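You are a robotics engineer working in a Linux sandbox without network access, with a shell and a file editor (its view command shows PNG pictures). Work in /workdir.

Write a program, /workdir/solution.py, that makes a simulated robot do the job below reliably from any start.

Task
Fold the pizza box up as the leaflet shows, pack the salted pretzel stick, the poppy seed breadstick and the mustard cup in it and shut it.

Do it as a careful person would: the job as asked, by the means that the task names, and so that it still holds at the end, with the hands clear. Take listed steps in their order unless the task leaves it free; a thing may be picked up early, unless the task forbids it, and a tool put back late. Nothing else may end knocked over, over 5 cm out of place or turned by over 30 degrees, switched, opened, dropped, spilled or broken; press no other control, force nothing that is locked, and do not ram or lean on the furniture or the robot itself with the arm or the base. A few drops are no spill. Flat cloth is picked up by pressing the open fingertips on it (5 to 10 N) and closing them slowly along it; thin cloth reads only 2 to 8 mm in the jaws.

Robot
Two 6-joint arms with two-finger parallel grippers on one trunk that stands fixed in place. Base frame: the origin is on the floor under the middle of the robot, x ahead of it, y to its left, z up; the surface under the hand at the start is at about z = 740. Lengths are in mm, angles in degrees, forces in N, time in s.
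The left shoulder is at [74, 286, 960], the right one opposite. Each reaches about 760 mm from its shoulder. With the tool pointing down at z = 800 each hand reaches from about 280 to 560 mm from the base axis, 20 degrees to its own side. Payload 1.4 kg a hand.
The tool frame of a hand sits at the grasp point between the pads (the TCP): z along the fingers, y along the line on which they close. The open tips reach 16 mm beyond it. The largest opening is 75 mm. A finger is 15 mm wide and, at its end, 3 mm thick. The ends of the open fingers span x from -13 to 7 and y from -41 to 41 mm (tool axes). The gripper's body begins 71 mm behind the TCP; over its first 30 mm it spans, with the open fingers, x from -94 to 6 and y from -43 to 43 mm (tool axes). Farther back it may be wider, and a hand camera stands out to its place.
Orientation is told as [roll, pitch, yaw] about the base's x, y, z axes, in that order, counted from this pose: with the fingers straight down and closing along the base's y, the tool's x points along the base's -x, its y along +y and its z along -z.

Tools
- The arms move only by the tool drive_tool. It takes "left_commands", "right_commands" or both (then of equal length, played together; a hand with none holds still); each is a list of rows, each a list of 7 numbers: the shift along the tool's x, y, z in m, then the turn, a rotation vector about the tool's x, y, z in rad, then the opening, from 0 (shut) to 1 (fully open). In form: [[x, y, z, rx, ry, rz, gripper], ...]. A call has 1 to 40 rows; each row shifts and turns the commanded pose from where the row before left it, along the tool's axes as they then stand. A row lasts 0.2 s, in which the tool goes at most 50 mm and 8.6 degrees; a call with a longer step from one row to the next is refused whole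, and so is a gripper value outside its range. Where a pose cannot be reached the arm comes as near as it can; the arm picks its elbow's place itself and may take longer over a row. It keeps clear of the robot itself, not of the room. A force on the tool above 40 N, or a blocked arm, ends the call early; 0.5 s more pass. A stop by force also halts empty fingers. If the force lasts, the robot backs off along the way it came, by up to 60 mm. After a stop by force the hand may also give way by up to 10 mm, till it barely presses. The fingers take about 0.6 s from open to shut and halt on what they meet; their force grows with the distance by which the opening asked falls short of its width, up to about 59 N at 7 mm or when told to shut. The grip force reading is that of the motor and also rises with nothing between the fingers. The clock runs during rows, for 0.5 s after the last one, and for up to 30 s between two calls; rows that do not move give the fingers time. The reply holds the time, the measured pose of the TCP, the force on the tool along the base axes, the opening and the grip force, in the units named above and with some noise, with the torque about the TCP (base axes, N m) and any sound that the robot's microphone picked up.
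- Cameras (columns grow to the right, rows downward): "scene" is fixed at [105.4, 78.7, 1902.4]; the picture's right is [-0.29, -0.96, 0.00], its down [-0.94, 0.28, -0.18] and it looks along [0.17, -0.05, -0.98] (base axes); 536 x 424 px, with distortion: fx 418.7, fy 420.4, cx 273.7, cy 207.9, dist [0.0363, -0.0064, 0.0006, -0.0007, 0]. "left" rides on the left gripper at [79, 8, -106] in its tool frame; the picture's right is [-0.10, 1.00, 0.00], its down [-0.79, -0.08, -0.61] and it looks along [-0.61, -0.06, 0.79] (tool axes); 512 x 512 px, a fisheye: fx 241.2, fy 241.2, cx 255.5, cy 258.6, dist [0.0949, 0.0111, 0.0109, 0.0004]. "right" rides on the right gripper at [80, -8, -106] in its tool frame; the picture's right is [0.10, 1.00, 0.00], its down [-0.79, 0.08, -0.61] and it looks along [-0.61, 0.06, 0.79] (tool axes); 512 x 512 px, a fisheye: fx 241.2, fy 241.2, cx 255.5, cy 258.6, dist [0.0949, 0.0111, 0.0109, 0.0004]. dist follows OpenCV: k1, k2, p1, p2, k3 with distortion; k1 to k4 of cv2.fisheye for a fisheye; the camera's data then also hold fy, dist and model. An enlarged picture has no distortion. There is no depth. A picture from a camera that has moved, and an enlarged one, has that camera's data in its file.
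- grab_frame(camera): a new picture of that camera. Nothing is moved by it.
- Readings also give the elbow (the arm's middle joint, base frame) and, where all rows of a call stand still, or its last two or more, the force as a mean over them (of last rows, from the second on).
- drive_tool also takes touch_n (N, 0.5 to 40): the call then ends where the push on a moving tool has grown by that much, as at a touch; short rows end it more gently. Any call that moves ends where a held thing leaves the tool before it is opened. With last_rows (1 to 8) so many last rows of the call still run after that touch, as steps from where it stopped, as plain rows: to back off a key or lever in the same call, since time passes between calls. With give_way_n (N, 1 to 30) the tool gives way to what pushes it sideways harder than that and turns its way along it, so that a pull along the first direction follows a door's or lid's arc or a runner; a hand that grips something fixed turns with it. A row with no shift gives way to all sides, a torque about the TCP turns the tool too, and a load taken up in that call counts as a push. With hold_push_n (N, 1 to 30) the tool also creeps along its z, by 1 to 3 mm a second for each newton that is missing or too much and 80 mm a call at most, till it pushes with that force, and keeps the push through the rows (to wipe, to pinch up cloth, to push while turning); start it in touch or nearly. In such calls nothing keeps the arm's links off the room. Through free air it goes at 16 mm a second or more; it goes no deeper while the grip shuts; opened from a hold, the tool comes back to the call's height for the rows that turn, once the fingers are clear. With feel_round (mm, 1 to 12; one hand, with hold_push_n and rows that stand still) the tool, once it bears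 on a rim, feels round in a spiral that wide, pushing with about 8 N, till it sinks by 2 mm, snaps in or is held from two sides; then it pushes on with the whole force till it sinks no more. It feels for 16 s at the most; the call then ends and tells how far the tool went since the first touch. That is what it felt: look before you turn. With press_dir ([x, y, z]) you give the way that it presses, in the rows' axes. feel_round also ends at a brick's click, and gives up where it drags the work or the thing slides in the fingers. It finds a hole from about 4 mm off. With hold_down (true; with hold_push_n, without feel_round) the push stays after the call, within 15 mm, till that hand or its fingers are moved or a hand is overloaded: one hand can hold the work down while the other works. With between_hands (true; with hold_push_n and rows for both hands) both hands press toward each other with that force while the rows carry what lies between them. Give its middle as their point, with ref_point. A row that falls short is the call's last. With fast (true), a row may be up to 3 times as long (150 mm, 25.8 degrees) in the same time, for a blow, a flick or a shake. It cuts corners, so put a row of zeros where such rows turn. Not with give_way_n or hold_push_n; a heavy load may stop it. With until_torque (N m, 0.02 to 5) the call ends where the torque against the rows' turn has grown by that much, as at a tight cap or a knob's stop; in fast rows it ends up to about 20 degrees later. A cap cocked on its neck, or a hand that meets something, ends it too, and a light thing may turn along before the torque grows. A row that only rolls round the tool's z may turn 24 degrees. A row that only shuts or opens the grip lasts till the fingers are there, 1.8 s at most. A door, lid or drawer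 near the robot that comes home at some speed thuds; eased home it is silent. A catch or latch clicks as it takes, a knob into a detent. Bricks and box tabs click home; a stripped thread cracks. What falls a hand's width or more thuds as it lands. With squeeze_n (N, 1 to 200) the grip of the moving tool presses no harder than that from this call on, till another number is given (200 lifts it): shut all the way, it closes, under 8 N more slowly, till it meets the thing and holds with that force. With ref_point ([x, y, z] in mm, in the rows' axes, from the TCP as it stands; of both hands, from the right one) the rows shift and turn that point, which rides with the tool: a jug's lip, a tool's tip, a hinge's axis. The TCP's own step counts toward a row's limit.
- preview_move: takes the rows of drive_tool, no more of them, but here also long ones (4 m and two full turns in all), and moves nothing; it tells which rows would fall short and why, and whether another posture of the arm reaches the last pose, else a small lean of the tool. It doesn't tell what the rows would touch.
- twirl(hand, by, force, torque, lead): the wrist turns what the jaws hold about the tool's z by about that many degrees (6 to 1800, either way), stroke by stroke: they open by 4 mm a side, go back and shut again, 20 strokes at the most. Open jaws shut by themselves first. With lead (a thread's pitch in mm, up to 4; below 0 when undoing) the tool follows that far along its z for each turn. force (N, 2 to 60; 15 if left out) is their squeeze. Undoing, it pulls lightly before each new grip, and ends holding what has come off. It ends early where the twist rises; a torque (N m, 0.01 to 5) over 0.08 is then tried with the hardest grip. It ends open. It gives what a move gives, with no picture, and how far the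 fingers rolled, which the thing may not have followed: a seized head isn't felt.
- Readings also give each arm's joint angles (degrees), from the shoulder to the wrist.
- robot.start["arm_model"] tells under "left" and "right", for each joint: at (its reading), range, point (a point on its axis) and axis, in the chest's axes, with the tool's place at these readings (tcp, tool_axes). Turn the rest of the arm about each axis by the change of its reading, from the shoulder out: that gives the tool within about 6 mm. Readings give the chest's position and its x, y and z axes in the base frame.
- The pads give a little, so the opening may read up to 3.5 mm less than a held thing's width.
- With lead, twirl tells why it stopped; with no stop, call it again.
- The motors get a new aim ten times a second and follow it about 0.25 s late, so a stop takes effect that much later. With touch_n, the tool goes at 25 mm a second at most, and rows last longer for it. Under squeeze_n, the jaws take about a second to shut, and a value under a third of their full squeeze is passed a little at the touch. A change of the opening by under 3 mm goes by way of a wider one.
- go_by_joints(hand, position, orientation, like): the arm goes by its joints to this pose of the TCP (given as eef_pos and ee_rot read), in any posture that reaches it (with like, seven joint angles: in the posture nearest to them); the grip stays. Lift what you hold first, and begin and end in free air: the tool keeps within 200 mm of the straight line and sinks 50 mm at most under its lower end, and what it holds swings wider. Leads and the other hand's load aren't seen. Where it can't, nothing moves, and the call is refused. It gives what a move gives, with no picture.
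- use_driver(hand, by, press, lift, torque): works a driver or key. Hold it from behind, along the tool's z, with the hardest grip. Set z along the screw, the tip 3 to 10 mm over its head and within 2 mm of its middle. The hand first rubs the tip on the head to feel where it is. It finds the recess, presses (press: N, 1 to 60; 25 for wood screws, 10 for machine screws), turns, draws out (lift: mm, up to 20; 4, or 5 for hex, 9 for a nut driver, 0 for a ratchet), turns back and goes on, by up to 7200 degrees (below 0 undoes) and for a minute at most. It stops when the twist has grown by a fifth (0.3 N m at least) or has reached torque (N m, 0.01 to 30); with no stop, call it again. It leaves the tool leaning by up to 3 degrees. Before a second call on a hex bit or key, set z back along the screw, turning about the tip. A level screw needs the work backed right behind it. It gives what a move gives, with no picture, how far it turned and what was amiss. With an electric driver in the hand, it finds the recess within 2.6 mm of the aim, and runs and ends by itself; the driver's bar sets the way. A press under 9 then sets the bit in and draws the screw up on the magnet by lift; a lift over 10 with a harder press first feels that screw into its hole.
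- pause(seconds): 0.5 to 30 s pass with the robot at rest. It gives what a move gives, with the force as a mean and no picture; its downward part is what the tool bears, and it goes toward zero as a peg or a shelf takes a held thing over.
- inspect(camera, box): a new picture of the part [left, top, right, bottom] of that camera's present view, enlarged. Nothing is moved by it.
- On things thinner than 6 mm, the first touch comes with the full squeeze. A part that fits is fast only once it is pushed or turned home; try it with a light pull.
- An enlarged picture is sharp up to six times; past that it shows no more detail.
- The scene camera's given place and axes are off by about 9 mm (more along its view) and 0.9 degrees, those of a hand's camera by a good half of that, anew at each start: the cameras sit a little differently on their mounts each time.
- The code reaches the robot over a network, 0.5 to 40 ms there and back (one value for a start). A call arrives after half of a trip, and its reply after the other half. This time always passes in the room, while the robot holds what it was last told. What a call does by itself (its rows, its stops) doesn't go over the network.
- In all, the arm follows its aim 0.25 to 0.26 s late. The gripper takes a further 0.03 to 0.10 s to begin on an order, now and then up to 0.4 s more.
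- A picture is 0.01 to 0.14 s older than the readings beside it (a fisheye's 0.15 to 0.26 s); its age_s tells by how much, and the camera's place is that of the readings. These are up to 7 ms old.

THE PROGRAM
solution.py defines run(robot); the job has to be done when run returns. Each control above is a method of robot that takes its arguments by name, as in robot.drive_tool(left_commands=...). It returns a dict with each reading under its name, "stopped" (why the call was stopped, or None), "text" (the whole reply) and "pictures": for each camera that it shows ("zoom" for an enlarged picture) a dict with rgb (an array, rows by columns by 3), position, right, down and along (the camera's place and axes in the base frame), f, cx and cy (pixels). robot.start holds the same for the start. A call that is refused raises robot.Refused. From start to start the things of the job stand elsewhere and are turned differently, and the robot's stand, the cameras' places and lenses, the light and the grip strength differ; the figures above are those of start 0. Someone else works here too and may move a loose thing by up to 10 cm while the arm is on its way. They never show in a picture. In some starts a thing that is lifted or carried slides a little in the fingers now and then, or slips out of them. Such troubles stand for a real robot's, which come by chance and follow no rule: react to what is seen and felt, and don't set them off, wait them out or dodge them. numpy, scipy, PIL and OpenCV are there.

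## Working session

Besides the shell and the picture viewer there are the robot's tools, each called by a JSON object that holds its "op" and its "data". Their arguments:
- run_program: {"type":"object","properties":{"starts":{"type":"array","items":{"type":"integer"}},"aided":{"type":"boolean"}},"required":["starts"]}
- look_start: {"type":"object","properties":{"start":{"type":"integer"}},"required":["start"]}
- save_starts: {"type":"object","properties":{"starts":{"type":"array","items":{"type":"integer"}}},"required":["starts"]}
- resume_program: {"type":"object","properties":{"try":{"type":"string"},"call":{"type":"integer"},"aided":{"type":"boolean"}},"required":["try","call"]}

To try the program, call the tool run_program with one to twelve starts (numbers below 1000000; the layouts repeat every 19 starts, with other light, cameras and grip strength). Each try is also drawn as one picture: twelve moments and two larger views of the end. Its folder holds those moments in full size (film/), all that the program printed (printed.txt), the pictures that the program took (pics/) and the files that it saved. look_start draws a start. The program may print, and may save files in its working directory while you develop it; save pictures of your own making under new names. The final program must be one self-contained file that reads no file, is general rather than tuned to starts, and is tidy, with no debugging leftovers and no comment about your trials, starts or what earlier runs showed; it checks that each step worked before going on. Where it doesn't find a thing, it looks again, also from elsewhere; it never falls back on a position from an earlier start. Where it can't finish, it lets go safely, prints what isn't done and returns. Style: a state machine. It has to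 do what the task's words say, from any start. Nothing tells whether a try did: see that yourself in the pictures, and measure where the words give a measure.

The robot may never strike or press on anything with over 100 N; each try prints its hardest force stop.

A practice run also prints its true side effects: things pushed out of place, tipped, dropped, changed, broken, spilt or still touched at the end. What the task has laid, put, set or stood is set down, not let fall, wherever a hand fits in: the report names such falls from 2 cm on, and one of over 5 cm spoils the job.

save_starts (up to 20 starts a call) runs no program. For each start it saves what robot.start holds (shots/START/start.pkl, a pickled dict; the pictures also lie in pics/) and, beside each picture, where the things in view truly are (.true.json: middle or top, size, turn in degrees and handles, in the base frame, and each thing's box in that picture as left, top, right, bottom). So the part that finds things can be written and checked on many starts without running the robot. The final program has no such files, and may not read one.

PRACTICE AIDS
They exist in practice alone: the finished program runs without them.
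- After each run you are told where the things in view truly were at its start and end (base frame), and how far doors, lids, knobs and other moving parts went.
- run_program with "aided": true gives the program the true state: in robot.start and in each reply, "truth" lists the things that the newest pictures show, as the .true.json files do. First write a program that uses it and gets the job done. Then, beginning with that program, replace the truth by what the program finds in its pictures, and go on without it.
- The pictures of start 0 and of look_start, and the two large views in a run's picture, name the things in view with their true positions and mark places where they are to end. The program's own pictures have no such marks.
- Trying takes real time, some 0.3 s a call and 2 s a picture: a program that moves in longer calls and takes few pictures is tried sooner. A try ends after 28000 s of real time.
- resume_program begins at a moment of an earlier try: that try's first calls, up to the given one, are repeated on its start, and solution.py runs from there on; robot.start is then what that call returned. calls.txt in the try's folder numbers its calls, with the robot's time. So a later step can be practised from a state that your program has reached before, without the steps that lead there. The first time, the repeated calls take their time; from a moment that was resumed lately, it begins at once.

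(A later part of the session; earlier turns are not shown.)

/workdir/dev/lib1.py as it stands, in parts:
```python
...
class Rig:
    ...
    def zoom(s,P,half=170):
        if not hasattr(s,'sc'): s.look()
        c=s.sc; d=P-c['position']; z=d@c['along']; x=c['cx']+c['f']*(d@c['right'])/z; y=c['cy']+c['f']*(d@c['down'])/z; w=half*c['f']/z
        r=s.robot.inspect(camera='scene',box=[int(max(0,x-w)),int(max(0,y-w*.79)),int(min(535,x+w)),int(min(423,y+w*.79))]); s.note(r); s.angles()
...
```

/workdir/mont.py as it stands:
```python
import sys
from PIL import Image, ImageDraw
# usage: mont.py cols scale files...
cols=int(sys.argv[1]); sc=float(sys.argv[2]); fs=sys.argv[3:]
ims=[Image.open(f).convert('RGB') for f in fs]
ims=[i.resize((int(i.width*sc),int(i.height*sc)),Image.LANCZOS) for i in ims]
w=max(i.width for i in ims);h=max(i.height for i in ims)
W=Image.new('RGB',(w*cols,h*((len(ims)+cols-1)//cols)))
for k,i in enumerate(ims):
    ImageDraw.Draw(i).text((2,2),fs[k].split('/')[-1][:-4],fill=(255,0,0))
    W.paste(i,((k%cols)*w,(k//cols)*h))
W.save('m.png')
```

```bash
cd /workdir && ls -la . dev runs | head -100
```

```text
.:
total 1208
drwxr-xr-x  7 agent agent    4096 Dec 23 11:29 .
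drwxr-xr-x 22 root  root     4096 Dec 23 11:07 ..
drwxr-xr-x  2 agent agent    4096 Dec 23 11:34 dev
-rw-r--r--  1 agent agent    1946 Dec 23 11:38 e.py
-rw-r--r--  1 agent agent      24 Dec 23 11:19 last.sh
-rw-r--r--  1 agent agent 1162581 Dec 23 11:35 m.png
-rw-r--r--  1 agent agent      81 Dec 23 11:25 mk.sh
-rw-r--r--  1 agent agent     539 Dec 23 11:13 mont.py
drwxr-xr-x  2 agent agent    4096 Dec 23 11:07 pics
drwxr-xr-x 19 agent agent    4096 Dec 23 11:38 runs
drwxr-xr-x 21 agent agent    4096 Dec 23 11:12 shots
-rw-r--r--  1 agent agent   14676 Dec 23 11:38 solution.py
drwxr-xr-x  3 agent agent    4096 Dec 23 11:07 start0
-rw-r--r--  1 agent agent     265 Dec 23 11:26 t.py
-rw-r--r--  1 agent agent    2022 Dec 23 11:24 t2.py

dev:
total 124488
drwxr-xr-x 2 agent agent     4096 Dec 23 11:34 .
drwxr-xr-x 7 agent agent     4096 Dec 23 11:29 ..
-rw-r--r-- 1 agent agent     1621 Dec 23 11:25 CAL.pkl
-rw-r--r-- 1 agent agent     1285 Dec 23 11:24 arm1.py
-rw-r--r-- 1 agent agent      678 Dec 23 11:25 cal12.py
-rw-r--r-- 1 agent agent 41923103 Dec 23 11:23 fit12.pkl
-rw-r--r-- 1 agent agent 41816388 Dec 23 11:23 fit18.pkl
-rw-r--r-- 1 agent agent 41681183 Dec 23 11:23 fit4.pkl
-rw-r--r-- 1 agent agent      754 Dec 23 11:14 lib0.py
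-rw-r--r-- 1 agent agent     4325 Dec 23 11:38 lib1.py
-rw-r--r-- 1 agent agent     2022 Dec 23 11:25 offline_cal.py
-rw-r--r-- 1 agent agent  1984921 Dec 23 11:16 rect.png
-rw-r--r-- 1 agent agent     1460 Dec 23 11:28 rig2.py
-rw-r--r-- 1 agent agent     4982 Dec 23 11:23 vis1.py

runs:
total 76
drwxr-xr-x 19 agent agent 4096 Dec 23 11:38 .
drwxr-xr-x  7 agent agent 4096 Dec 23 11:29 ..
drwxr-xr-x  4 agent agent 4096 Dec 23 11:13 002_start6
drwxr-xr-x  4 agent agent 4096 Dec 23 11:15 003_start1
drwxr-xr-x  4 agent agent 4096 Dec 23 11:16 004_start1
drwxr-xr-x  4 agent agent 4096 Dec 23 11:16 004_start18
drwxr-xr-x  4 agent agent 4096 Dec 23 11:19 005_start12
drwxr-xr-x  4 agent agent 4096 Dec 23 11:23 006_start12
drwxr-xr-x  4 agent agent 4096 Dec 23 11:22 006_start18
drwxr-xr-x  4 agent agent 4096 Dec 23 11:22 006_start4
drwxr-xr-x  4 agent agent 4096 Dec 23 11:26 007_start12
drwxr-xr-x  4 agent agent 4096 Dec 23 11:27 008_start12
drwxr-xr-x  4 agent agent 4096 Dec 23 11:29 009_start12
drwxr-xr-x  4 agent agent 4096 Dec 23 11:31 010_start12
drwxr-xr-x  4 agent agent 4096 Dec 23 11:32 011_start12
drwxr-xr-x  4 agent agent 4096 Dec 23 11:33 012_start12
drwxr-xr-x  4 agent agent 4096 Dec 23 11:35 013_start12
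drwxr-xr-x  4 agent agent 4096 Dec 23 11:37 014_start12
drwxr-xr-x  4 agent agent 4096 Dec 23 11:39 015_start12
```

```bash
cd /workdir && cat dev/lib1.py dev/arm1.py
```

```text
import numpy as np, cv2, pickle, json
from scipy.spatial.transform import Rotation as Rot
np.set_printoptions(precision=1,suppress=True,linewidth=200)
DOWN=np.diag([-1.,1.,-1.]); X,Y,Z=np.eye(3)
def A(*a): return np.array(a,float)
def unit(v): return np.asarray(v,float)/np.linalg.norm(v)
def rot(ax,deg): return Rot.from_rotvec(unit(ax)*np.radians(deg)).as_matrix()
def rpy(r,p,y): return Rot.from_euler('xyz',[r,p,y],degrees=True).as_matrix()@DOWN
def frame(z,x):
    z=unit(z); x=unit(x-z*(z@x)); return np.column_stack([x,np.cross(z,x),z])
def sind(a): return np.sin(np.radians(a))
def cosd(a): return np.cos(np.radians(a))
def ik(side,p,R):
    W=p-166.7*R[:,2]-44*R[:,0]-A(60,300 if side=='left' else -300,960)
    az=np.arctan2(W[1],W[0]); e=A(np.cos(az),np.sin(az),0); n=np.cross(Z,e); z=R[:,2]
    d=unit(z-n*(n@z)); J=W-73.9*d-20*e; r,h=J@e,J[2]; L=np.hypot(r,h)
    c=(L*L-264**2-252.2**2)/(2*264*252.2); b=np.arccos(np.clip(c,-1,1))
    q2=np.arctan2(r,h)-np.arctan2(252.2*np.sin(b),264+252.2*np.cos(b)); q3=b+np.radians(13.78)
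    q4=np.arctan2(d@e,d[2])%(2*np.pi)-q2-q3
    a5=np.cross(d,n); q6=np.arctan2(np.cross(a5,-R[:,0])@-z,a5@-R[:,0])
    return np.degrees([az,q2,q3,q4,np.arcsin(n@z),q6]),L
def margin(side,p,R):
    q,L=ik(side,p,R); return min((512-L)/3,88-abs(q[3]),88-abs(q[4]),118-abs(q[5]))
class Rig:
    def __init__(s,robot,cmd=None):
        s.robot=robot; s.r=robot.start; s.truth={}
        s.cmd=cmd or {h:(*s.read(h),s.r[h+'_grip_width']/75) for h in('left','right')}
        s.note(s.r)
    def note(s,r):
        t=r.get('truth',[])
        if isinstance(t,dict): t=t.get('things',[])
        s.fresh={x['name'].replace('pizza box ',''):x for x in t}; s.truth.update(s.fresh)
    def read(s,h): return np.array(s.r[h+'_eef_pos'],float), rpy(*s.r[h+'_ee_rot'])
    def rows(s,h,way,step):
        p0,R0,g0=s.cmd[h]; out=[]
        for p1,R1,g in way:
            if margin(h,p1,R1)<0: print('UNREACH',h,p1,*ik(h,p1,R1))
            w=Rot.from_matrix(R0.T@R1).as_rotvec()
            n=max(1,int(np.ceil(max(np.linalg.norm(p1-p0)/step,np.degrees(np.linalg.norm(w))/8))))
            for i in range(n):
                R=R0@Rot.from_rotvec(w*i/n).as_matrix()
                out.append([float(x) for x in (*(R.T@(p1-p0)/n/1000),*(w/n),np.clip(g0+(g-g0)*(i+1)/n,0,1))])
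            p0,R0,g0=p1,R1,g
        s.cmd[h]=(p0,R0,g0); return out
    def go(s,left=None,right=None,step=30,**kw):
        rows={h:s.rows(h,w,step) for h,w in(('left',left),('right',right)) if w}
        n=max(map(len,rows.values()))
        for h in rows: rows[h]+=[[0.]*6+[rows[h][-1][6]]]*(n-len(rows[h]))
        for i in range(0,n,40):
            s.r=s.robot.drive_tool(**{h+'_commands':r[i:i+40] for h,r in rows.items()},**kw)
            odd=[l for l in s.r['text'].split('\n') if not l.startswith(('time','left_','right_','chest','left joints','right joints','stops so'))]
            if odd or s.r['stopped']: print('!!',s.r['time'],s.r['stopped'],str(odd)[-130:])
            if s.r['stopped'] or 'out of reach' in str(odd):
                for h in rows:
                    if s.r['stopped'] or h+' hand out' in str(odd): s.cmd[h]=(*s.read(h),s.cmd[h][2])
    def show(s,h,tag=''):
        print(tag,h,'t',s.r['time'],'cmd',s.cmd[h][0],'err',s.read(h)[0]-s.cmd[h][0],'F',s.r[h+'_ft_force'],'g',s.r[h+'_grip_width'])
    def angles(s):
        b=s.truth['pizza box']
        print(' T',*map(int,b['centre']+[b['yaw'],b['tilt']]),*[''.join(x[0] for x in k.split()).replace('bw','back').replace('fw','front')+'='+str(v['now']) for k,v in sorted(s.fresh.items()) if abs(v.get('now',0))>1.5])
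    def look(s,cam='scene'):
        r=s.robot.grab_frame(camera=cam); s.note(r); s.angles(); 
        if cam=='scene': s.sc=r['pictures'][cam]
        return r['pictures'][cam]
    def zoom(s,P,half=170):
        if not hasattr(s,'sc'): s.look()
        c=s.sc; d=P-c['position']; z=d@c['along']; x=c['cx']+c['f']*(d@c['right'])/z; y=c['cy']+c['f']*(d@c['down'])/z; w=half*c['f']/z
        r=s.robot.inspect(camera='scene',box=[int(max(0,x-w)),int(max(0,y-w*.79)),int(min(535,x+w)),int(min(423,y+w*.79))]); s.note(r); s.angles()
    def box(s):
        b=s.truth['pizza box']; s.O=A(*b['centre'][:2],740); s.B=rot(Z,b['yaw'])
    def w(s,p,R,g,tip=(0,0,16)):
        Rw=s.B@R; return (s.O+s.B@A(*p)-Rw@A(*tip),Rw,g)
def rx(a): c,s=cosd(a),sind(a); return np.array([[1,0,0],[0,c,-s],[0,s,c]])
def ry(a): c,s=cosd(a),sind(a); return np.array([[c,0,s],[0,1,0],[-s,0,c]])
def rz(a): c,s=cosd(a),sind(a); return np.array([[c,-s,0],[s,c,0],[0,0,1]])
def rv(w): return cv2.Rodrigues(np.radians(np.asarray(w,float)))[0]
def chain(h,q):
    p=A(60,300 if h=='left' else -300,960); R=rz(q[0]); J=[(p,Z)]
    p=p+R[:,0]*20; J.append((p,R[:,1])); R=R@ry(q[1]); p=p+R[:,2]*264; J.append((p,R[:,1]))
    R=R@ry(q[2]); p=p+R@A(-60,0,245); J.append((p,R[:,1]))
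    R=R@ry(q[3]); p=p+R[:,2]*73.9; J.append((p,-R[:,0]))
    R=R@rx(-q[4]); J.append((p,-R[:,2])); R=R@rz(-q[5])
    return p+R@A(44,0,166.7),R,J
def grav(h,q):
    p,R,J=chain(h,q); M=[((J[1][0]+J[2][0])/2,1.4,1),((J[2][0]+J[3][0])/2,1.0,2),((J[3][0]+J[4][0])/2+J[4][1]*40,.45,3),(J[4][0]+R[:,2]*50,1.0,4)]
    return A(*[sum(m*((c[0]-o[0])*a[1]-(c[1]-o[1])*a[0]) for c,m,l in M if l>=i)*9.81/1000 for i,(o,a) in enumerate(J)])
def truepose(h,x,p,R):
    q=ik(h,p,R)[0]; p,R,_=chain(h,q+x[:6]+np.r_[0,x[6:10],0]*grav(h,q))
    Rb=rv(x[13:16]); b=A(60,300 if h=='left' else -300,960)
    return Rb@(p-b)+b+x[10:13],Rb@R
def cmdpose(h,x,p,R):
    pc,Rc=p,R
    for _ in range(3):
        pt,Rt=truepose(h,x,pc,Rc); pc=pc+p-pt; Rc=R@Rt.T@Rc
    return pc,Rc
```

```bash
cd /workdir && cat dev/vis1.py dev/rig2.py dev/cal12.py mk.sh e.py
```

```text
def mirror(poly): return [(-u,v) for u,v in poly][::-1]
def both(half): return half+mirror(half)
SIDE=[(96.5,-99.5),(148,-99.5),(148,99.5),(96.5,99.5)]
FEAR=[(99.5,-159),(135,-159),(146,-138),(146,-98.2),(99.5,-98.2)]
BEAR=[(100.5,98.2),(146,98.2),(146,137),(136,157),(100.5,157)]
WING=[(92.2,158.5),(101,161),(110,166.5),(119,176),(126.5,187),(136,206),(136,323),(92.2,340)]
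PANELS={'base':(None,(0,0),(1,0),both([(96.5,-101.5),(96.5,101.5)])),
 'side+':('base',(96.5,0),(0,-1),SIDE),'side-':('base',(-96.5,0),(0,1),mirror(SIDE)),
 'fear+':('side+',(0,-98.2),(-1,0),FEAR),'fear-':('side-',(0,-98.2),(-1,0),mirror(FEAR)),
 'bear+':('side+',(0,98.2),(1,0),BEAR),'bear-':('side-',(0,98.2),(1,0),mirror(BEAR)),
 'front':('base',(0,-101.5),(-1,0),both([(98,-152.7),(98,-101.5)])),
 'top':('front',(0,-152.7),(-1,0),both([(94.5,-159.6),(94.5,-152.7)])),
 'inner':('top',(0,-159.6),(-1,0),both([(36,-210),(39,-213),(68,-213),(71,-210),(91,-210),(94,-159.6)])),
 'back':('base',(0,101.5),(1,0),both([(97,101.5),(97,152.5)])),
 'lid':('back',(0,152.5),(1,0),both([(92.2,152.5),(92.2,345.5)])),
 'wing+':('lid',(92.2,0),(0,-1),WING),'wing-':('lid',(-92.2,0),(0,1),mirror(WING)),
 'flap':('lid',(0,345.5),(1,0),both([(88,345.5),(75.5,390)]))}
def panel_frames(ang):
    F={None:(np.eye(3),A(0,0,1.5))}
    for n,(par,piv,ax,_) in PANELS.items():
        Rp,tp=F[par]; R=rot(A(*ax,0),ang.get(n,0)); c=A(*piv,0)
        F[n]=(Rp@R,tp+Rp@(c-R@c))
    return F
def outline(step=5):
    out={}
    for n,(_,_,_,poly) in PANELS.items():
        P=[];N=[];E=[]
        for k,(a,b) in enumerate(zip(poly,poly[1:]+poly[:1])):
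            a=A(*a,0);b=A(*b,0);L=np.linalg.norm(b-a)
            if L<6: continue
            d=(b-a)/L; m=max(1,int((L-4)/step))
            for t in 2+(np.arange(m)+.5)*(L-4)/m: P.append(a+d*t);N.append(np.cross(d,Z));E.append(k)
        out[n]=(np.array(P),np.array(N),np.array(E))
    return out
OUT=outline()
class View:
    def __init__(s,pic):
        s.rgb=pic['rgb']; s.R=np.column_stack([pic['right'],pic['down'],pic['along']]); s.t=np.array(pic['position'],float)
        s.f=A(pic['f'],pic.get('fy',pic['f'])); s.c=A(pic['cx'],pic['cy']); s.k=pic.get('dist'); s.model=pic.get('model')
        s.im=cv2.GaussianBlur(s.rgb.astype('f4'),(0,0),0.7); l=np.log(s.im+4); s.a=l[...,0]-l[...,1]; s.b=l[...,1]-l[...,2]
        s.card=((s.a>0.04)&(s.b>0.22)&(s.b<1.0)&(s.im[...,0]>45)).astype('f4'); s.table=((s.a<-0.12)&(s.im[...,1]>20)&(s.b>-0.2)).astype('f4')
    def px(s,C):
        r=np.hypot(C[...,0],C[...,1])+1e-9
        if s.model=='fisheye':
            t=np.arctan2(r,C[...,2]); q=t*t; k=s.k
            xy=C[...,:2]*(t*(1+q*(k[0]+q*(k[1]+q*(k[2]+q*k[3]))))/r)[...,None]
        else:
            xy=C[...,:2]/np.maximum(C[...,2:],0.5*r[...,None])
            if s.k is not None:
                k=s.k; x,y=xy[...,0],xy[...,1]; q=x*x+y*y; m=1+q*(k[0]+q*(k[1]+q*k[4]))
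                xy=np.stack([x*m+2*k[2]*x*y+k[3]*(q+2*x*x),y*m+k[2]*(q+2*y*y)+2*k[3]*x*y],-1)
        return xy*s.f+s.c
def sample(im,xy): return cv2.remap(im,xy[...,0].astype('f4'),xy[...,1].astype('f4'),cv2.INTER_LINEAR,borderValue=0)
def edges(v,R,t,L):
    """flat blank; camera pose (R,t) in box frame"""
    P=np.vstack([o[0] for o in OUT.values()])+[0,0,1.5];N=np.vstack([o[1] for o in OUT.values()])
    ID=np.concatenate([i*100+o[2] for i,o in enumerate(OUT.values())])
    keep=np.array([all(cv2.pointPolygonTest(np.float32(p[3]),tuple((a+n*d)[:2]),False)<0 for p in PANELS.values() for d in (1,6)) for a,n in zip(P,N)]) if not hasattr(edges,'k') else edges.k
    edges.k=keep; P,N,ID=P[keep],N[keep],ID[keep]
    P=P+np.outer(np.where(((t-P)*N).sum(1)>0,-1.5,1.5),Z)
    pr=lambda P:v.px((P-t)@R)
    x=pr(P); d=pr(P+np.cross(Z,N))-x; n=np.column_stack([d[:,1],-d[:,0]]); n/=np.linalg.norm(n,axis=1)[:,None]
    n*=np.sign(((pr(P+N)-x)*n).sum(1))[:,None]
    ts=np.arange(-L-6,L+6.1,0.5); xy=x[:,None]+n[:,None]*ts[:,None]
    c=sample(v.card,xy);tb=sample(v.table,xy);red=sample(v.im[...,0],xy)
    m=len(ts); I=np.arange(12,m-12)
    sc=np.mean([c[:,I-k] for k in range(4,11)],0)*np.mean([tb[:,I+k] for k in range(5,12)],0)
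    g=np.where(sc>0.7,red[:,I-1]-red[:,I+1],0); j=(g*np.exp(-.5*(ts[I]/L)**2)).argmax(1); i=np.arange(len(P)); ok=g[i,j]>6
    J=I[j][:,None]+np.arange(-4,5); gg=np.maximum(0,red[i[:,None],J-1]-red[i[:,None],J+1]); gg=np.maximum(0,gg-0.3*gg.max(1)[:,None])
    off=(gg*ts[J]).sum(1)/(gg.sum(1)+1e-9)
    return P[ok],(x+n*off[:,None])[ok],n[ok],ID[ok],N[ok]
def fitcam(v,R,t,Ls=(30,20,10,5,3,3)):
    from scipy.optimize import least_squares
    for L in Ls:
        P,x,n,ID,N=edges(v,R,t,L)
        if len(P)<20: return None
        f=lambda q:np.r_[((v.px((P-t-q[3:])@(Rot.from_rotvec(q[:3]/100).as_matrix()@R))-x)*n).sum(1),q*0.01*L]
        o=least_squares(f,np.zeros(6),loss='cauchy',f_scale=L/5); q=o.x
        R=Rot.from_rotvec(q[:3]/100).as_matrix()@R;t=t+q[3:]
    return R,t,P,x,n,o.fun[:-6],ID,N,np.sqrt(np.diag(np.linalg.inv(o.jac.T@o.jac)))
class Rig2(Rig):
    def rows(s,h,way,step):
        return Rig.rows(s,h,[(*cmdpose(h,CAL[h][0],p,R),g) for p,R,g in way],step)
    def tip(s,h,tip=(0,0,16)):
        p,R=truepose(h,CAL[h][0],*s.read(h)); return s.B.T@(p+R@A(*tip)-s.O)
    def show(s,h,tag='',tip=(0,0,16)):
        print(tag,h[0],'tip',s.tip(h,tip),'F',s.B.T@s.r[h+'_ft_force'],'g',s.r[h+'_grip_width'])
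    def dump(s):
        print('CMD={'+','.join(f"'{h}':(A(*{p.round(3).tolist()}),Rot.from_rotvec({Rot.from_matrix(R).as_rotvec().round(5).tolist()}).as_matrix(),{g})" for h,(p,R,g) in s.cmd.items())+'}',file=open('cmd.py','w'))
    def rebox(s):
        C={'pizza box':(0,0),'left side':None,'lid':(0,249.2),'back wall':(0,127),'front wall':(0,-127.3),'inner wall':(0,-184.7),'lid flap':(0,366.7)}
        PV={'left side':(-96.5,0),'right side':(96.5,0),'back wall':(0,101.5),'front wall':(0,-101.5)}
        a=[(0,0)];b=[s.fresh['pizza box']['centre'][:2]] if 'pizza box' in s.fresh else [s.truth['pizza box']['centre'][:2]]
        for k,v in s.fresh.items():
            if k in PV: a.append(PV[k]); b.append(v['pivot'][:2])
            if C.get(k) and k!='pizza box' and v['centre'][2]<744: a.append(C[k]); b.append(v['centre'][:2])
        a=np.array(a)@[1,1j];b=np.array(b)@[1,1j]; z=((b-b.mean())*np.conj(a-a.mean())).sum()+1e4*np.exp(1j*np.radians(s.truth['pizza box']['yaw'])); z/=abs(z); o=b.mean()-z*a.mean()
        s.O=A(o.real,o.imag,740); s.B=rz(np.degrees(np.angle(z)))
CAL={
'left' :[np.array(a) for a in [[0.0143, -0.5447, 0.5409, 1.802, 0.1605, -1.1139, 0.0547, 0.0875, 0.3889, 0.7482, 11.5195, -1.3392, -2.4086, 0.2832, -0.5444, 0.0037, 1.5683, 0.7403, -4.4206, -0.3686, 0.1832, -0.1822], [79.7945, 7.7553, -106.6798], [[-0.0974, -0.7869, -0.6094], [0.9952, -0.0766, -0.0601], [0.0006, -0.6123, 0.7906]]] ],
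'right' :[np.array(a) for a in [[-0.4018, -0.2467, 0.6278, -0.8124, 1.5058, -4.3042, 0.0517, -0.0294, 0.5166, 0.9099, -1.4267, -4.1146, -2.6748, -0.0423, -0.8867, -0.1004, 5.3118, 0.3385, 0.8839, -0.3298, 0.1625, -0.2663], [79.2489, -7.9, -106.3081], [[0.0982, -0.787, -0.609], [0.9952, 0.0778, 0.0599], [0.0002, -0.612, 0.7909]]] ],
}
cat dev/lib1.py dev/vis1.py dev/arm1.py dev/cal12.py dev/rig2.py - > solution.py
def run(robot):
    G=Rig2(robot); G.rebox(); w=G.w
    h='right'
    def P(z,tilt,wd,u=-76,g=None):
        return w((u,0,z),frame(A(-sind(tilt),0,-cosd(tilt)),-Y),wd/75 if g is None else g,(0,-wd/2,15.5))
    def Q(th,r,wd,off=0,lean=0):
        d=A(-cosd(th),0,sind(th)); n=A(sind(th),0,cosd(th))
        return w(A(-96.5,0,1.5)+d*r+n*off,frame(-d*cosd(lean)+Y*sind(lean),-Y),wd/75,(0,0,15.5))
    def show(t):
        wd=G.r[h+'_grip_width']; print(t,'in',G.tip(h,(0,-wd/2,15.5))[::2],'out',G.tip(h,(0,wd/2,15.5))[::2],'F',G.r[h+'_ft_force'][::2],wd,G.r[h+'_grasp_force'],end=''); G.look(h)
    depth=-40
    G.go(right=[P(30,-5,75)]*2)
    for top in (21,46):
        G.go(right=[P(0,-5,75),P(-35,-4,75)],step=8)
        G.go(right=[P(depth,-4,72),P(depth,-4,70),P(depth,-4,70,g=68/75),P(depth,-3,70,g=66/75)],squeeze_n=20,step=5)
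        W=[]
        for th in np.linspace(0,top,top//4):
            x,z=18+51.5*cosd(th),51.5*sind(th); t=np.degrees(np.arctan2(z,x)); W.append(P(depth,t,np.hypot(x,z),g=(np.hypot(x,z)-8)/75))
        G.go(right=W); show(th)
        if top<30: G.go(right=[P(-5,t,75),P(0,t,75)]); G.look(h)
    G.go(right=[P(0,t,75),P(0,t,75),P(50,t,75),P(60,0,75)],step=12); show('rel'); G.rebox()
    G.go(right=[Q(65,70,75,-3),Q(65,26,75,-8)],step=12); show('fork')
    G.go(right=[Q(65,26,40,-4),Q(65,26,20,-2),Q(65,26,0),Q(65,26,0),Q(65,26,0)],step=2,squeeze_n=200); show('shut')
    G.go(right=[Q(65,26,50)]*3); show('open'); G.rebox()
    prev=50
    for th in (90,110,130,140):
        lean=0 if th<=90 else 35
        G.go(right=[Q(max(65,prev),22,50,0,lean),Q(max(65,prev),22,0,0,lean)]+[Q(max(65,prev),22,0,0,lean)]*3)
        G.go(right=[Q(a,22,0,0,lean) for a in np.linspace(max(65,prev),th,8)]); show(th)
        G.go(right=[Q(a,22,0,0,lean) for a in np.linspace(th,th-15,3)]+[Q(th-25,22,45,0,lean)]*3); show('open'); G.rebox(); prev=G.truth['left side']['now']
    robot.pause(seconds=30); G.look(h); G.dump()
```

View /workdir/start0/pics/000_scene.png

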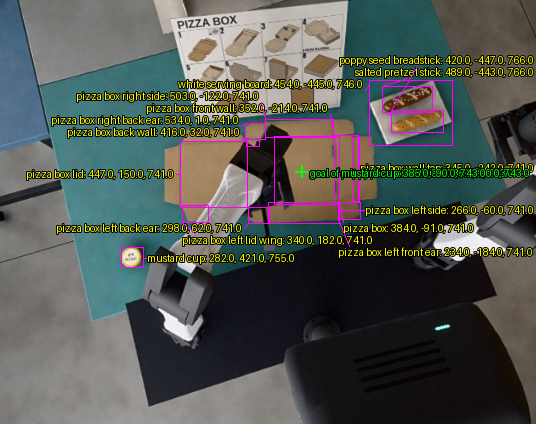

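```bash
cd /workdir && ls runs/002_start6/pics runs/003_start1/pics runs/015_start12 runs/015_start12/pics runs/015_start12/film; cat runs/015_start12/printed.txt; cat runs/015_start12/calls.txt | cut -c1-200
```

```text
runs/002_start6/pics:
000_left.json
000_left.png
000_right.json
000_right.png
000_scene.json
000_scene.png
001_zoom.json
001_zoom.png
002_zoom.json
002_zoom.png
003_zoom.json
003_zoom.png
004_zoom.json
004_zoom.png
005_zoom.json
005_zoom.png
006_zoom.json
006_zoom.png
007_zoom.json
007_zoom.png
008_zoom.json
008_zoom.png
009_zoom.json
009_zoom.png
010_zoom.json
010_zoom.png
011_zoom.json
011_zoom.png

runs/003_start1/pics:
000_left.json
000_left.png
000_right.json
000_right.png
000_scene.json
000_scene.png
002_zoom.json
002_zoom.png
004_zoom.json
004_zoom.png
007_zoom.json
007_zoom.png
009_zoom.json
009_zoom.png
011_zoom.json
011_zoom.png
014_zoom.json
014_zoom.png
016_zoom.json
016_zoom.png
040_zoom.json
040_zoom.png

runs/015_start12:
calls.txt
cmd.py
film
film.png
pics
printed.txt
solution.py

runs/015_start12/film:
00_0s.png
01_6s.png
02_13s.png
03_20s.png
04_26s.png
05_33s.png
06_33s.png
07_38s.png
08_46s.png
09_51s.png
10_86s.png
11_86s.png

runs/015_start12/pics:
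000_left.json
000_left.png
000_right.json
000_right.png
000_scene.json
000_scene.png
006_right.json
006_right.png
008_right.json
008_right.png
013_right.json
013_right.png
016_right.json
016_right.png
018_right.json
018_right.png
020_right.json
020_right.png
023_right.json
023_right.png
026_right.json
026_right.png
029_right.json
029_right.png
033_right.json
033_right.png
035_right.json
035_right.png
039_right.json
039_right.png
041_right.json
041_right.png
045_right.json
045_right.png
047_right.json
047_right.png
050_right.json
050_right.png
21.0 in [-81.5   1.1] out [-142.8   17.7] F [-5.8, 18.0] 63.5 11.5 T 417 -61 741 6 0 ls=22.6
 T 416 -61 741 6 0 ls=4.6
46.0 in [-86.7   1.9] out [-132.7   35.9] F [-2.2, 12.5] 57.2 0.1 T 413 -62 741 6 0 ls=15.8
UNREACH right [321.6 -67.7 826.2] [39.7 59.5 59.5 91.8 17.4 66. ] 475.59948694166224
!! 20.0 None ach, approached as far as the arm can: row 9 (row 9: joint 4 at its end (1 is at the shoulder); short by 9.0 mm and 0.0 degrees)']
rel in [-78.8  26.5] out [-140.1   69.1] F [6.0, -2.5] 74.7 0.1 T 413 -62 741 6 0 ls=15.8
fork in [-79.5  43.3] out [-147.    11.1] F [-1.1, 3.0] 74.7 0.1 T 413 -62 741 6 0 ls=15.8
shut in [-106.7   28.8] out [-106.7   28.8] F [-0.7, -0.2] 0.0 38.6 T 423 -60 742 7 0 ls=15.9
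open in [-83.5  40.2] out [-129.    18.3] F [-0.6, 0.0] 50.4 0.1 T 423 -60 742 7 0 ls=15.9
90 in [-94.5  29.4] out [-94.5  29.4] F [-3.3, 0.1] 0.0 38.4 T 423 -60 742 7 0 ls=15.9
open in [-83.   33.4] out [-124.    14.3] F [1.8, -0.8] 45.2 0.2 T 423 -60 742 7 0 ls=15.9
110 in [-89.3  27.2] out [-89.3  27.2] F [-5.5, 0.4] 0.0 38.6 T 423 -60 741 7 0 ls=12.6
open in [-73.3  28.4] out [-118.2   24.5] F [2.1, -0.5] 45.0 0.0 T 423 -60 741 7 0 ls=12.6
130 in [-81.4  23. ] out [-81.4  23. ] F [-6.5, 1.4] 0.0 34.0 T 423 -60 741 7 0 ls=12.4
open in [-67.   19.6] out [-110.1   31. ] F [3.0, -0.5] 44.6 0.0 T 423 -60 741 7 0 ls=12.4
UNREACH right [353.5 -73.  764.1] [23.8 77.3 48.1 95.8 45.8 79.2] 493.17237631937473
!! 55.0 None h, approached as far as the arm can: row 15 (row 15: joint 4 at its end (1 is at the shoulder); short by 2.0 mm and 4.0 degrees)']
140 in [-79.5  21.6] out [-79.5  21.6] F [8.2, -2.1] 0.0 37.2 T 423 -60 741 7 0 ls=12.4
UNREACH right [353.5 -73.  764.1] [23.8 77.3 48.1 95.8 45.8 79.2] 493.17237631937473
!! 55.8 None ach, approached as far as the arm can: row 1 (row 1: joint 4 at its end (1 is at the shoulder); short by 5.0 mm and 4.0 degrees)']
open in [-80.4  20.9] out [-80.4  20.9] F [6.5, -0.2] 0.0 37.1 T 423 -60 741 7 0 ls=12.4
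 T 423 -60 741 7 0 ls=12.4
1 3.4 s drive_tool
2 5.7 s drive_tool
3 7.8 s drive_tool
4 9.3 s drive_tool
5 9.4 s grab_frame
6 10.5 s drive_tool
7 10.6 s grab_frame
8 12.7 s drive_tool
9 14.3 s drive_tool
10 17.6 s drive_tool
11 17.6 s grab_frame
12 20.0 s drive_tool
13 20.0 s grab_frame
14 23.0 s drive_tool
15 23.0 s grab_frame
16 24.8 s drive_tool
17 24.8 s grab_frame
18 26.4 s drive_tool
19 26.4 s grab_frame
20 28.4 s drive_tool
21 30.5 s drive_tool
22 30.6 s grab_frame
23 32.5 s drive_tool
24 32.6 s grab_frame
25 35.7 s drive_tool
26 37.9 s drive_tool
27 37.9 s grab_frame
28 39.9 s drive_tool
29 39.9 s grab_frame
30 42.7 s drive_tool
31 46.2 s drive_tool
32 46.3 s grab_frame
33 48.2 s drive_tool
34 48.3 s grab_frame
35 51.4 s drive_tool
36 55.0 s drive_tool
37 55.0 s grab_frame
38 55.8 s drive_tool
39 55.8 s grab_frame
40 86.4 s pause
41 86.4 s grab_frame
```

```bash
cd /workdir && python3 -c "
from PIL import Image
import glob
for f in sorted(glob.glob('runs/002_start6/pics/*zoom.png')): print(f, Image.open(f).size)
"; python3 mont.py 4 0.5 runs/002_start6/pics/*zoom.png
```

```text
runs/002_start6/pics/001_zoom.png (536, 421)
runs/002_start6/pics/002_zoom.png (536, 421)
runs/002_start6/pics/003_zoom.png (536, 421)
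runs/002_start6/pics/004_zoom.png (536, 421)
runs/002_start6/pics/005_zoom.png (536, 421)
runs/002_start6/pics/006_zoom.png (536, 421)
runs/002_start6/pics/007_zoom.png (536, 421)
runs/002_start6/pics/008_zoom.png (536, 421)
runs/002_start6/pics/009_zoom.png (536, 421)
runs/002_start6/pics/010_zoom.png (536, 421)
runs/002_start6/pics/011_zoom.png (536, 421)
```

View /workdir/m.png

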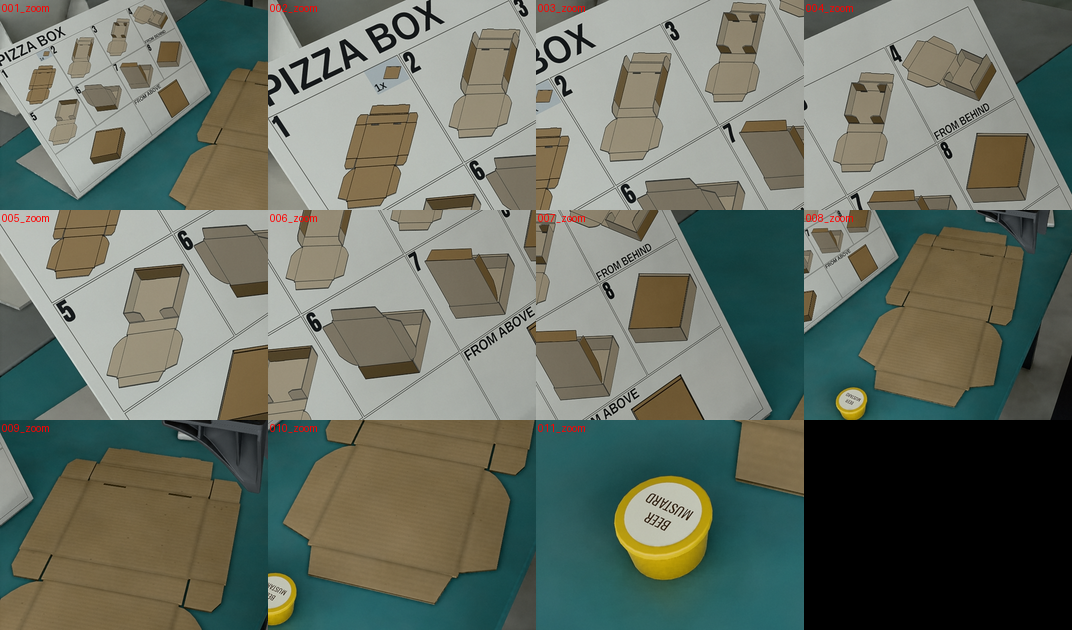

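```bash
cd /workdir && python3 - <<'E'
import json,glob
for i in range(19):
    f=glob.glob(f'shots/{i}/pics/*scene.true.json')[0]
    t=json.load(open(f)); t=t.get('things',t) if isinstance(t,dict) else t
    d={x['name']:x for x in t}
    if i==0: print(list(d)); print(d['pizza box']); print(d['pizza box lid'])
    s=''
    for k,v in d.items():
        if k.startswith('pizza box ') or k.startswith('goal'): continue
        c=v.get('centre') or v.get('top'); s+=f" {k.split()[-1][:5]}({c[0]:.0f},{c[1]:.0f},{v.get('yaw',0):.0f})"
    print(i,s)
E
```

```text
['pizza box', 'salted pretzel stick', 'pizza box inside', 'poppy seed breadstick', 'mustard cup', 'pizza box left back ear', 'pizza box left side', 'pizza box back wall', 'pizza box left lid wing', 'pizza box lid', 'pizza box left front ear', 'pizza box front wall', 'pizza box right back ear', 'pizza box right side', 'pizza box wall top', 'white serving board']
{'name': 'pizza box', 'centre': [384.0, -91.0, 741.0], 'size': [193.0, 203.0, 3.0], 'yaw': -15.0, 'tilt': 0, 'foot_top_z': [740.0, 743.0], 'box': [274, 136, 339, 204]}
{'name': 'pizza box lid', 'centre': [447.0, 150.0, 741.0], 'moves': 'turns', 'axis': [0.97, -0.25, 0.0], 'pivot': [423.0, 56.0, 741.0], 'now': 0.0, 'shut_open': [90.0, 0.0], 'box': [180, 141, 247, 207]}
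0  box(384,-91,-15) stick(489,-443,-85) bread(420,-447,-90) cup(282,421,-100) board(454,-445,-177)
1  box(328,-178,3) stick(377,-477,18) bread(396,-544,13) cup(423,388,-149)
2  box(516,-2,11) stick(402,-337,35) bread(440,-396,30) cup(508,462,-117) board(421,-367,-57)
3  box(342,-55,10) stick(351,-489,-177) bread(349,-419,178) cup(303,441,-153) board(350,-454,91)
4  box(390,-101,3) stick(427,-523,-149) bread(393,-461,-154) cup(472,352,97) board(410,-492,119)
5  box(478,-25,-26) stick(498,-445,-164) bread(481,-377,-169) cup(523,475,107) board(489,-411,104)
6  box(475,-68,11) stick(445,-466,-161) bread(425,-399,-166) cup(480,383,0)
7  box(317,-1,-177) stick(325,-539,-107) bread(259,-516,-112) cup(292,266,135) board(292,-527,161)
8  box(391,-22,10) stick(448,-367,-16) bread(426,-433,-21) cup(556,392,-9) board(437,-400,-108)
9  box(359,-74,17) stick(397,-431,116) bread(460,-403,111) cup(321,397,51)
10  box(449,-63,-14) stick(525,-443,113) bread(590,-417,108) cup(461,394,-53)
11  box(409,7,16) stick(393,-417,133) bread(446,-371,128) cup(575,519,124) board(420,-394,41)
12  box(417,-61,6) stick(316,-386,55) bread(372,-429,50) cup(230,421,170) board(344,-408,-37)
13  box(492,-154,-2) stick(476,-443,28) bread(507,-505,23) cup(592,375,114) board(491,-474,-64)
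14  box(302,-114,-3) stick(287,-486,143) bread(332,-431,138) cup(399,386,-14)
15  box(506,108,180) stick(477,-492,171) bread(491,-424,166) cup(382,333,-12)
16  box(516,-12,22) stick(536,-335,-44) bread(485,-383,-49) cup(573,496,165) board(510,-359,-136)
17  box(421,33,168) stick(307,-532,152) bread(342,-471,147) cup(348,276,34)
18  box(414,-17,6) stick(548,-458,154) bread(581,-396,149) cup(546,460,-28)
```

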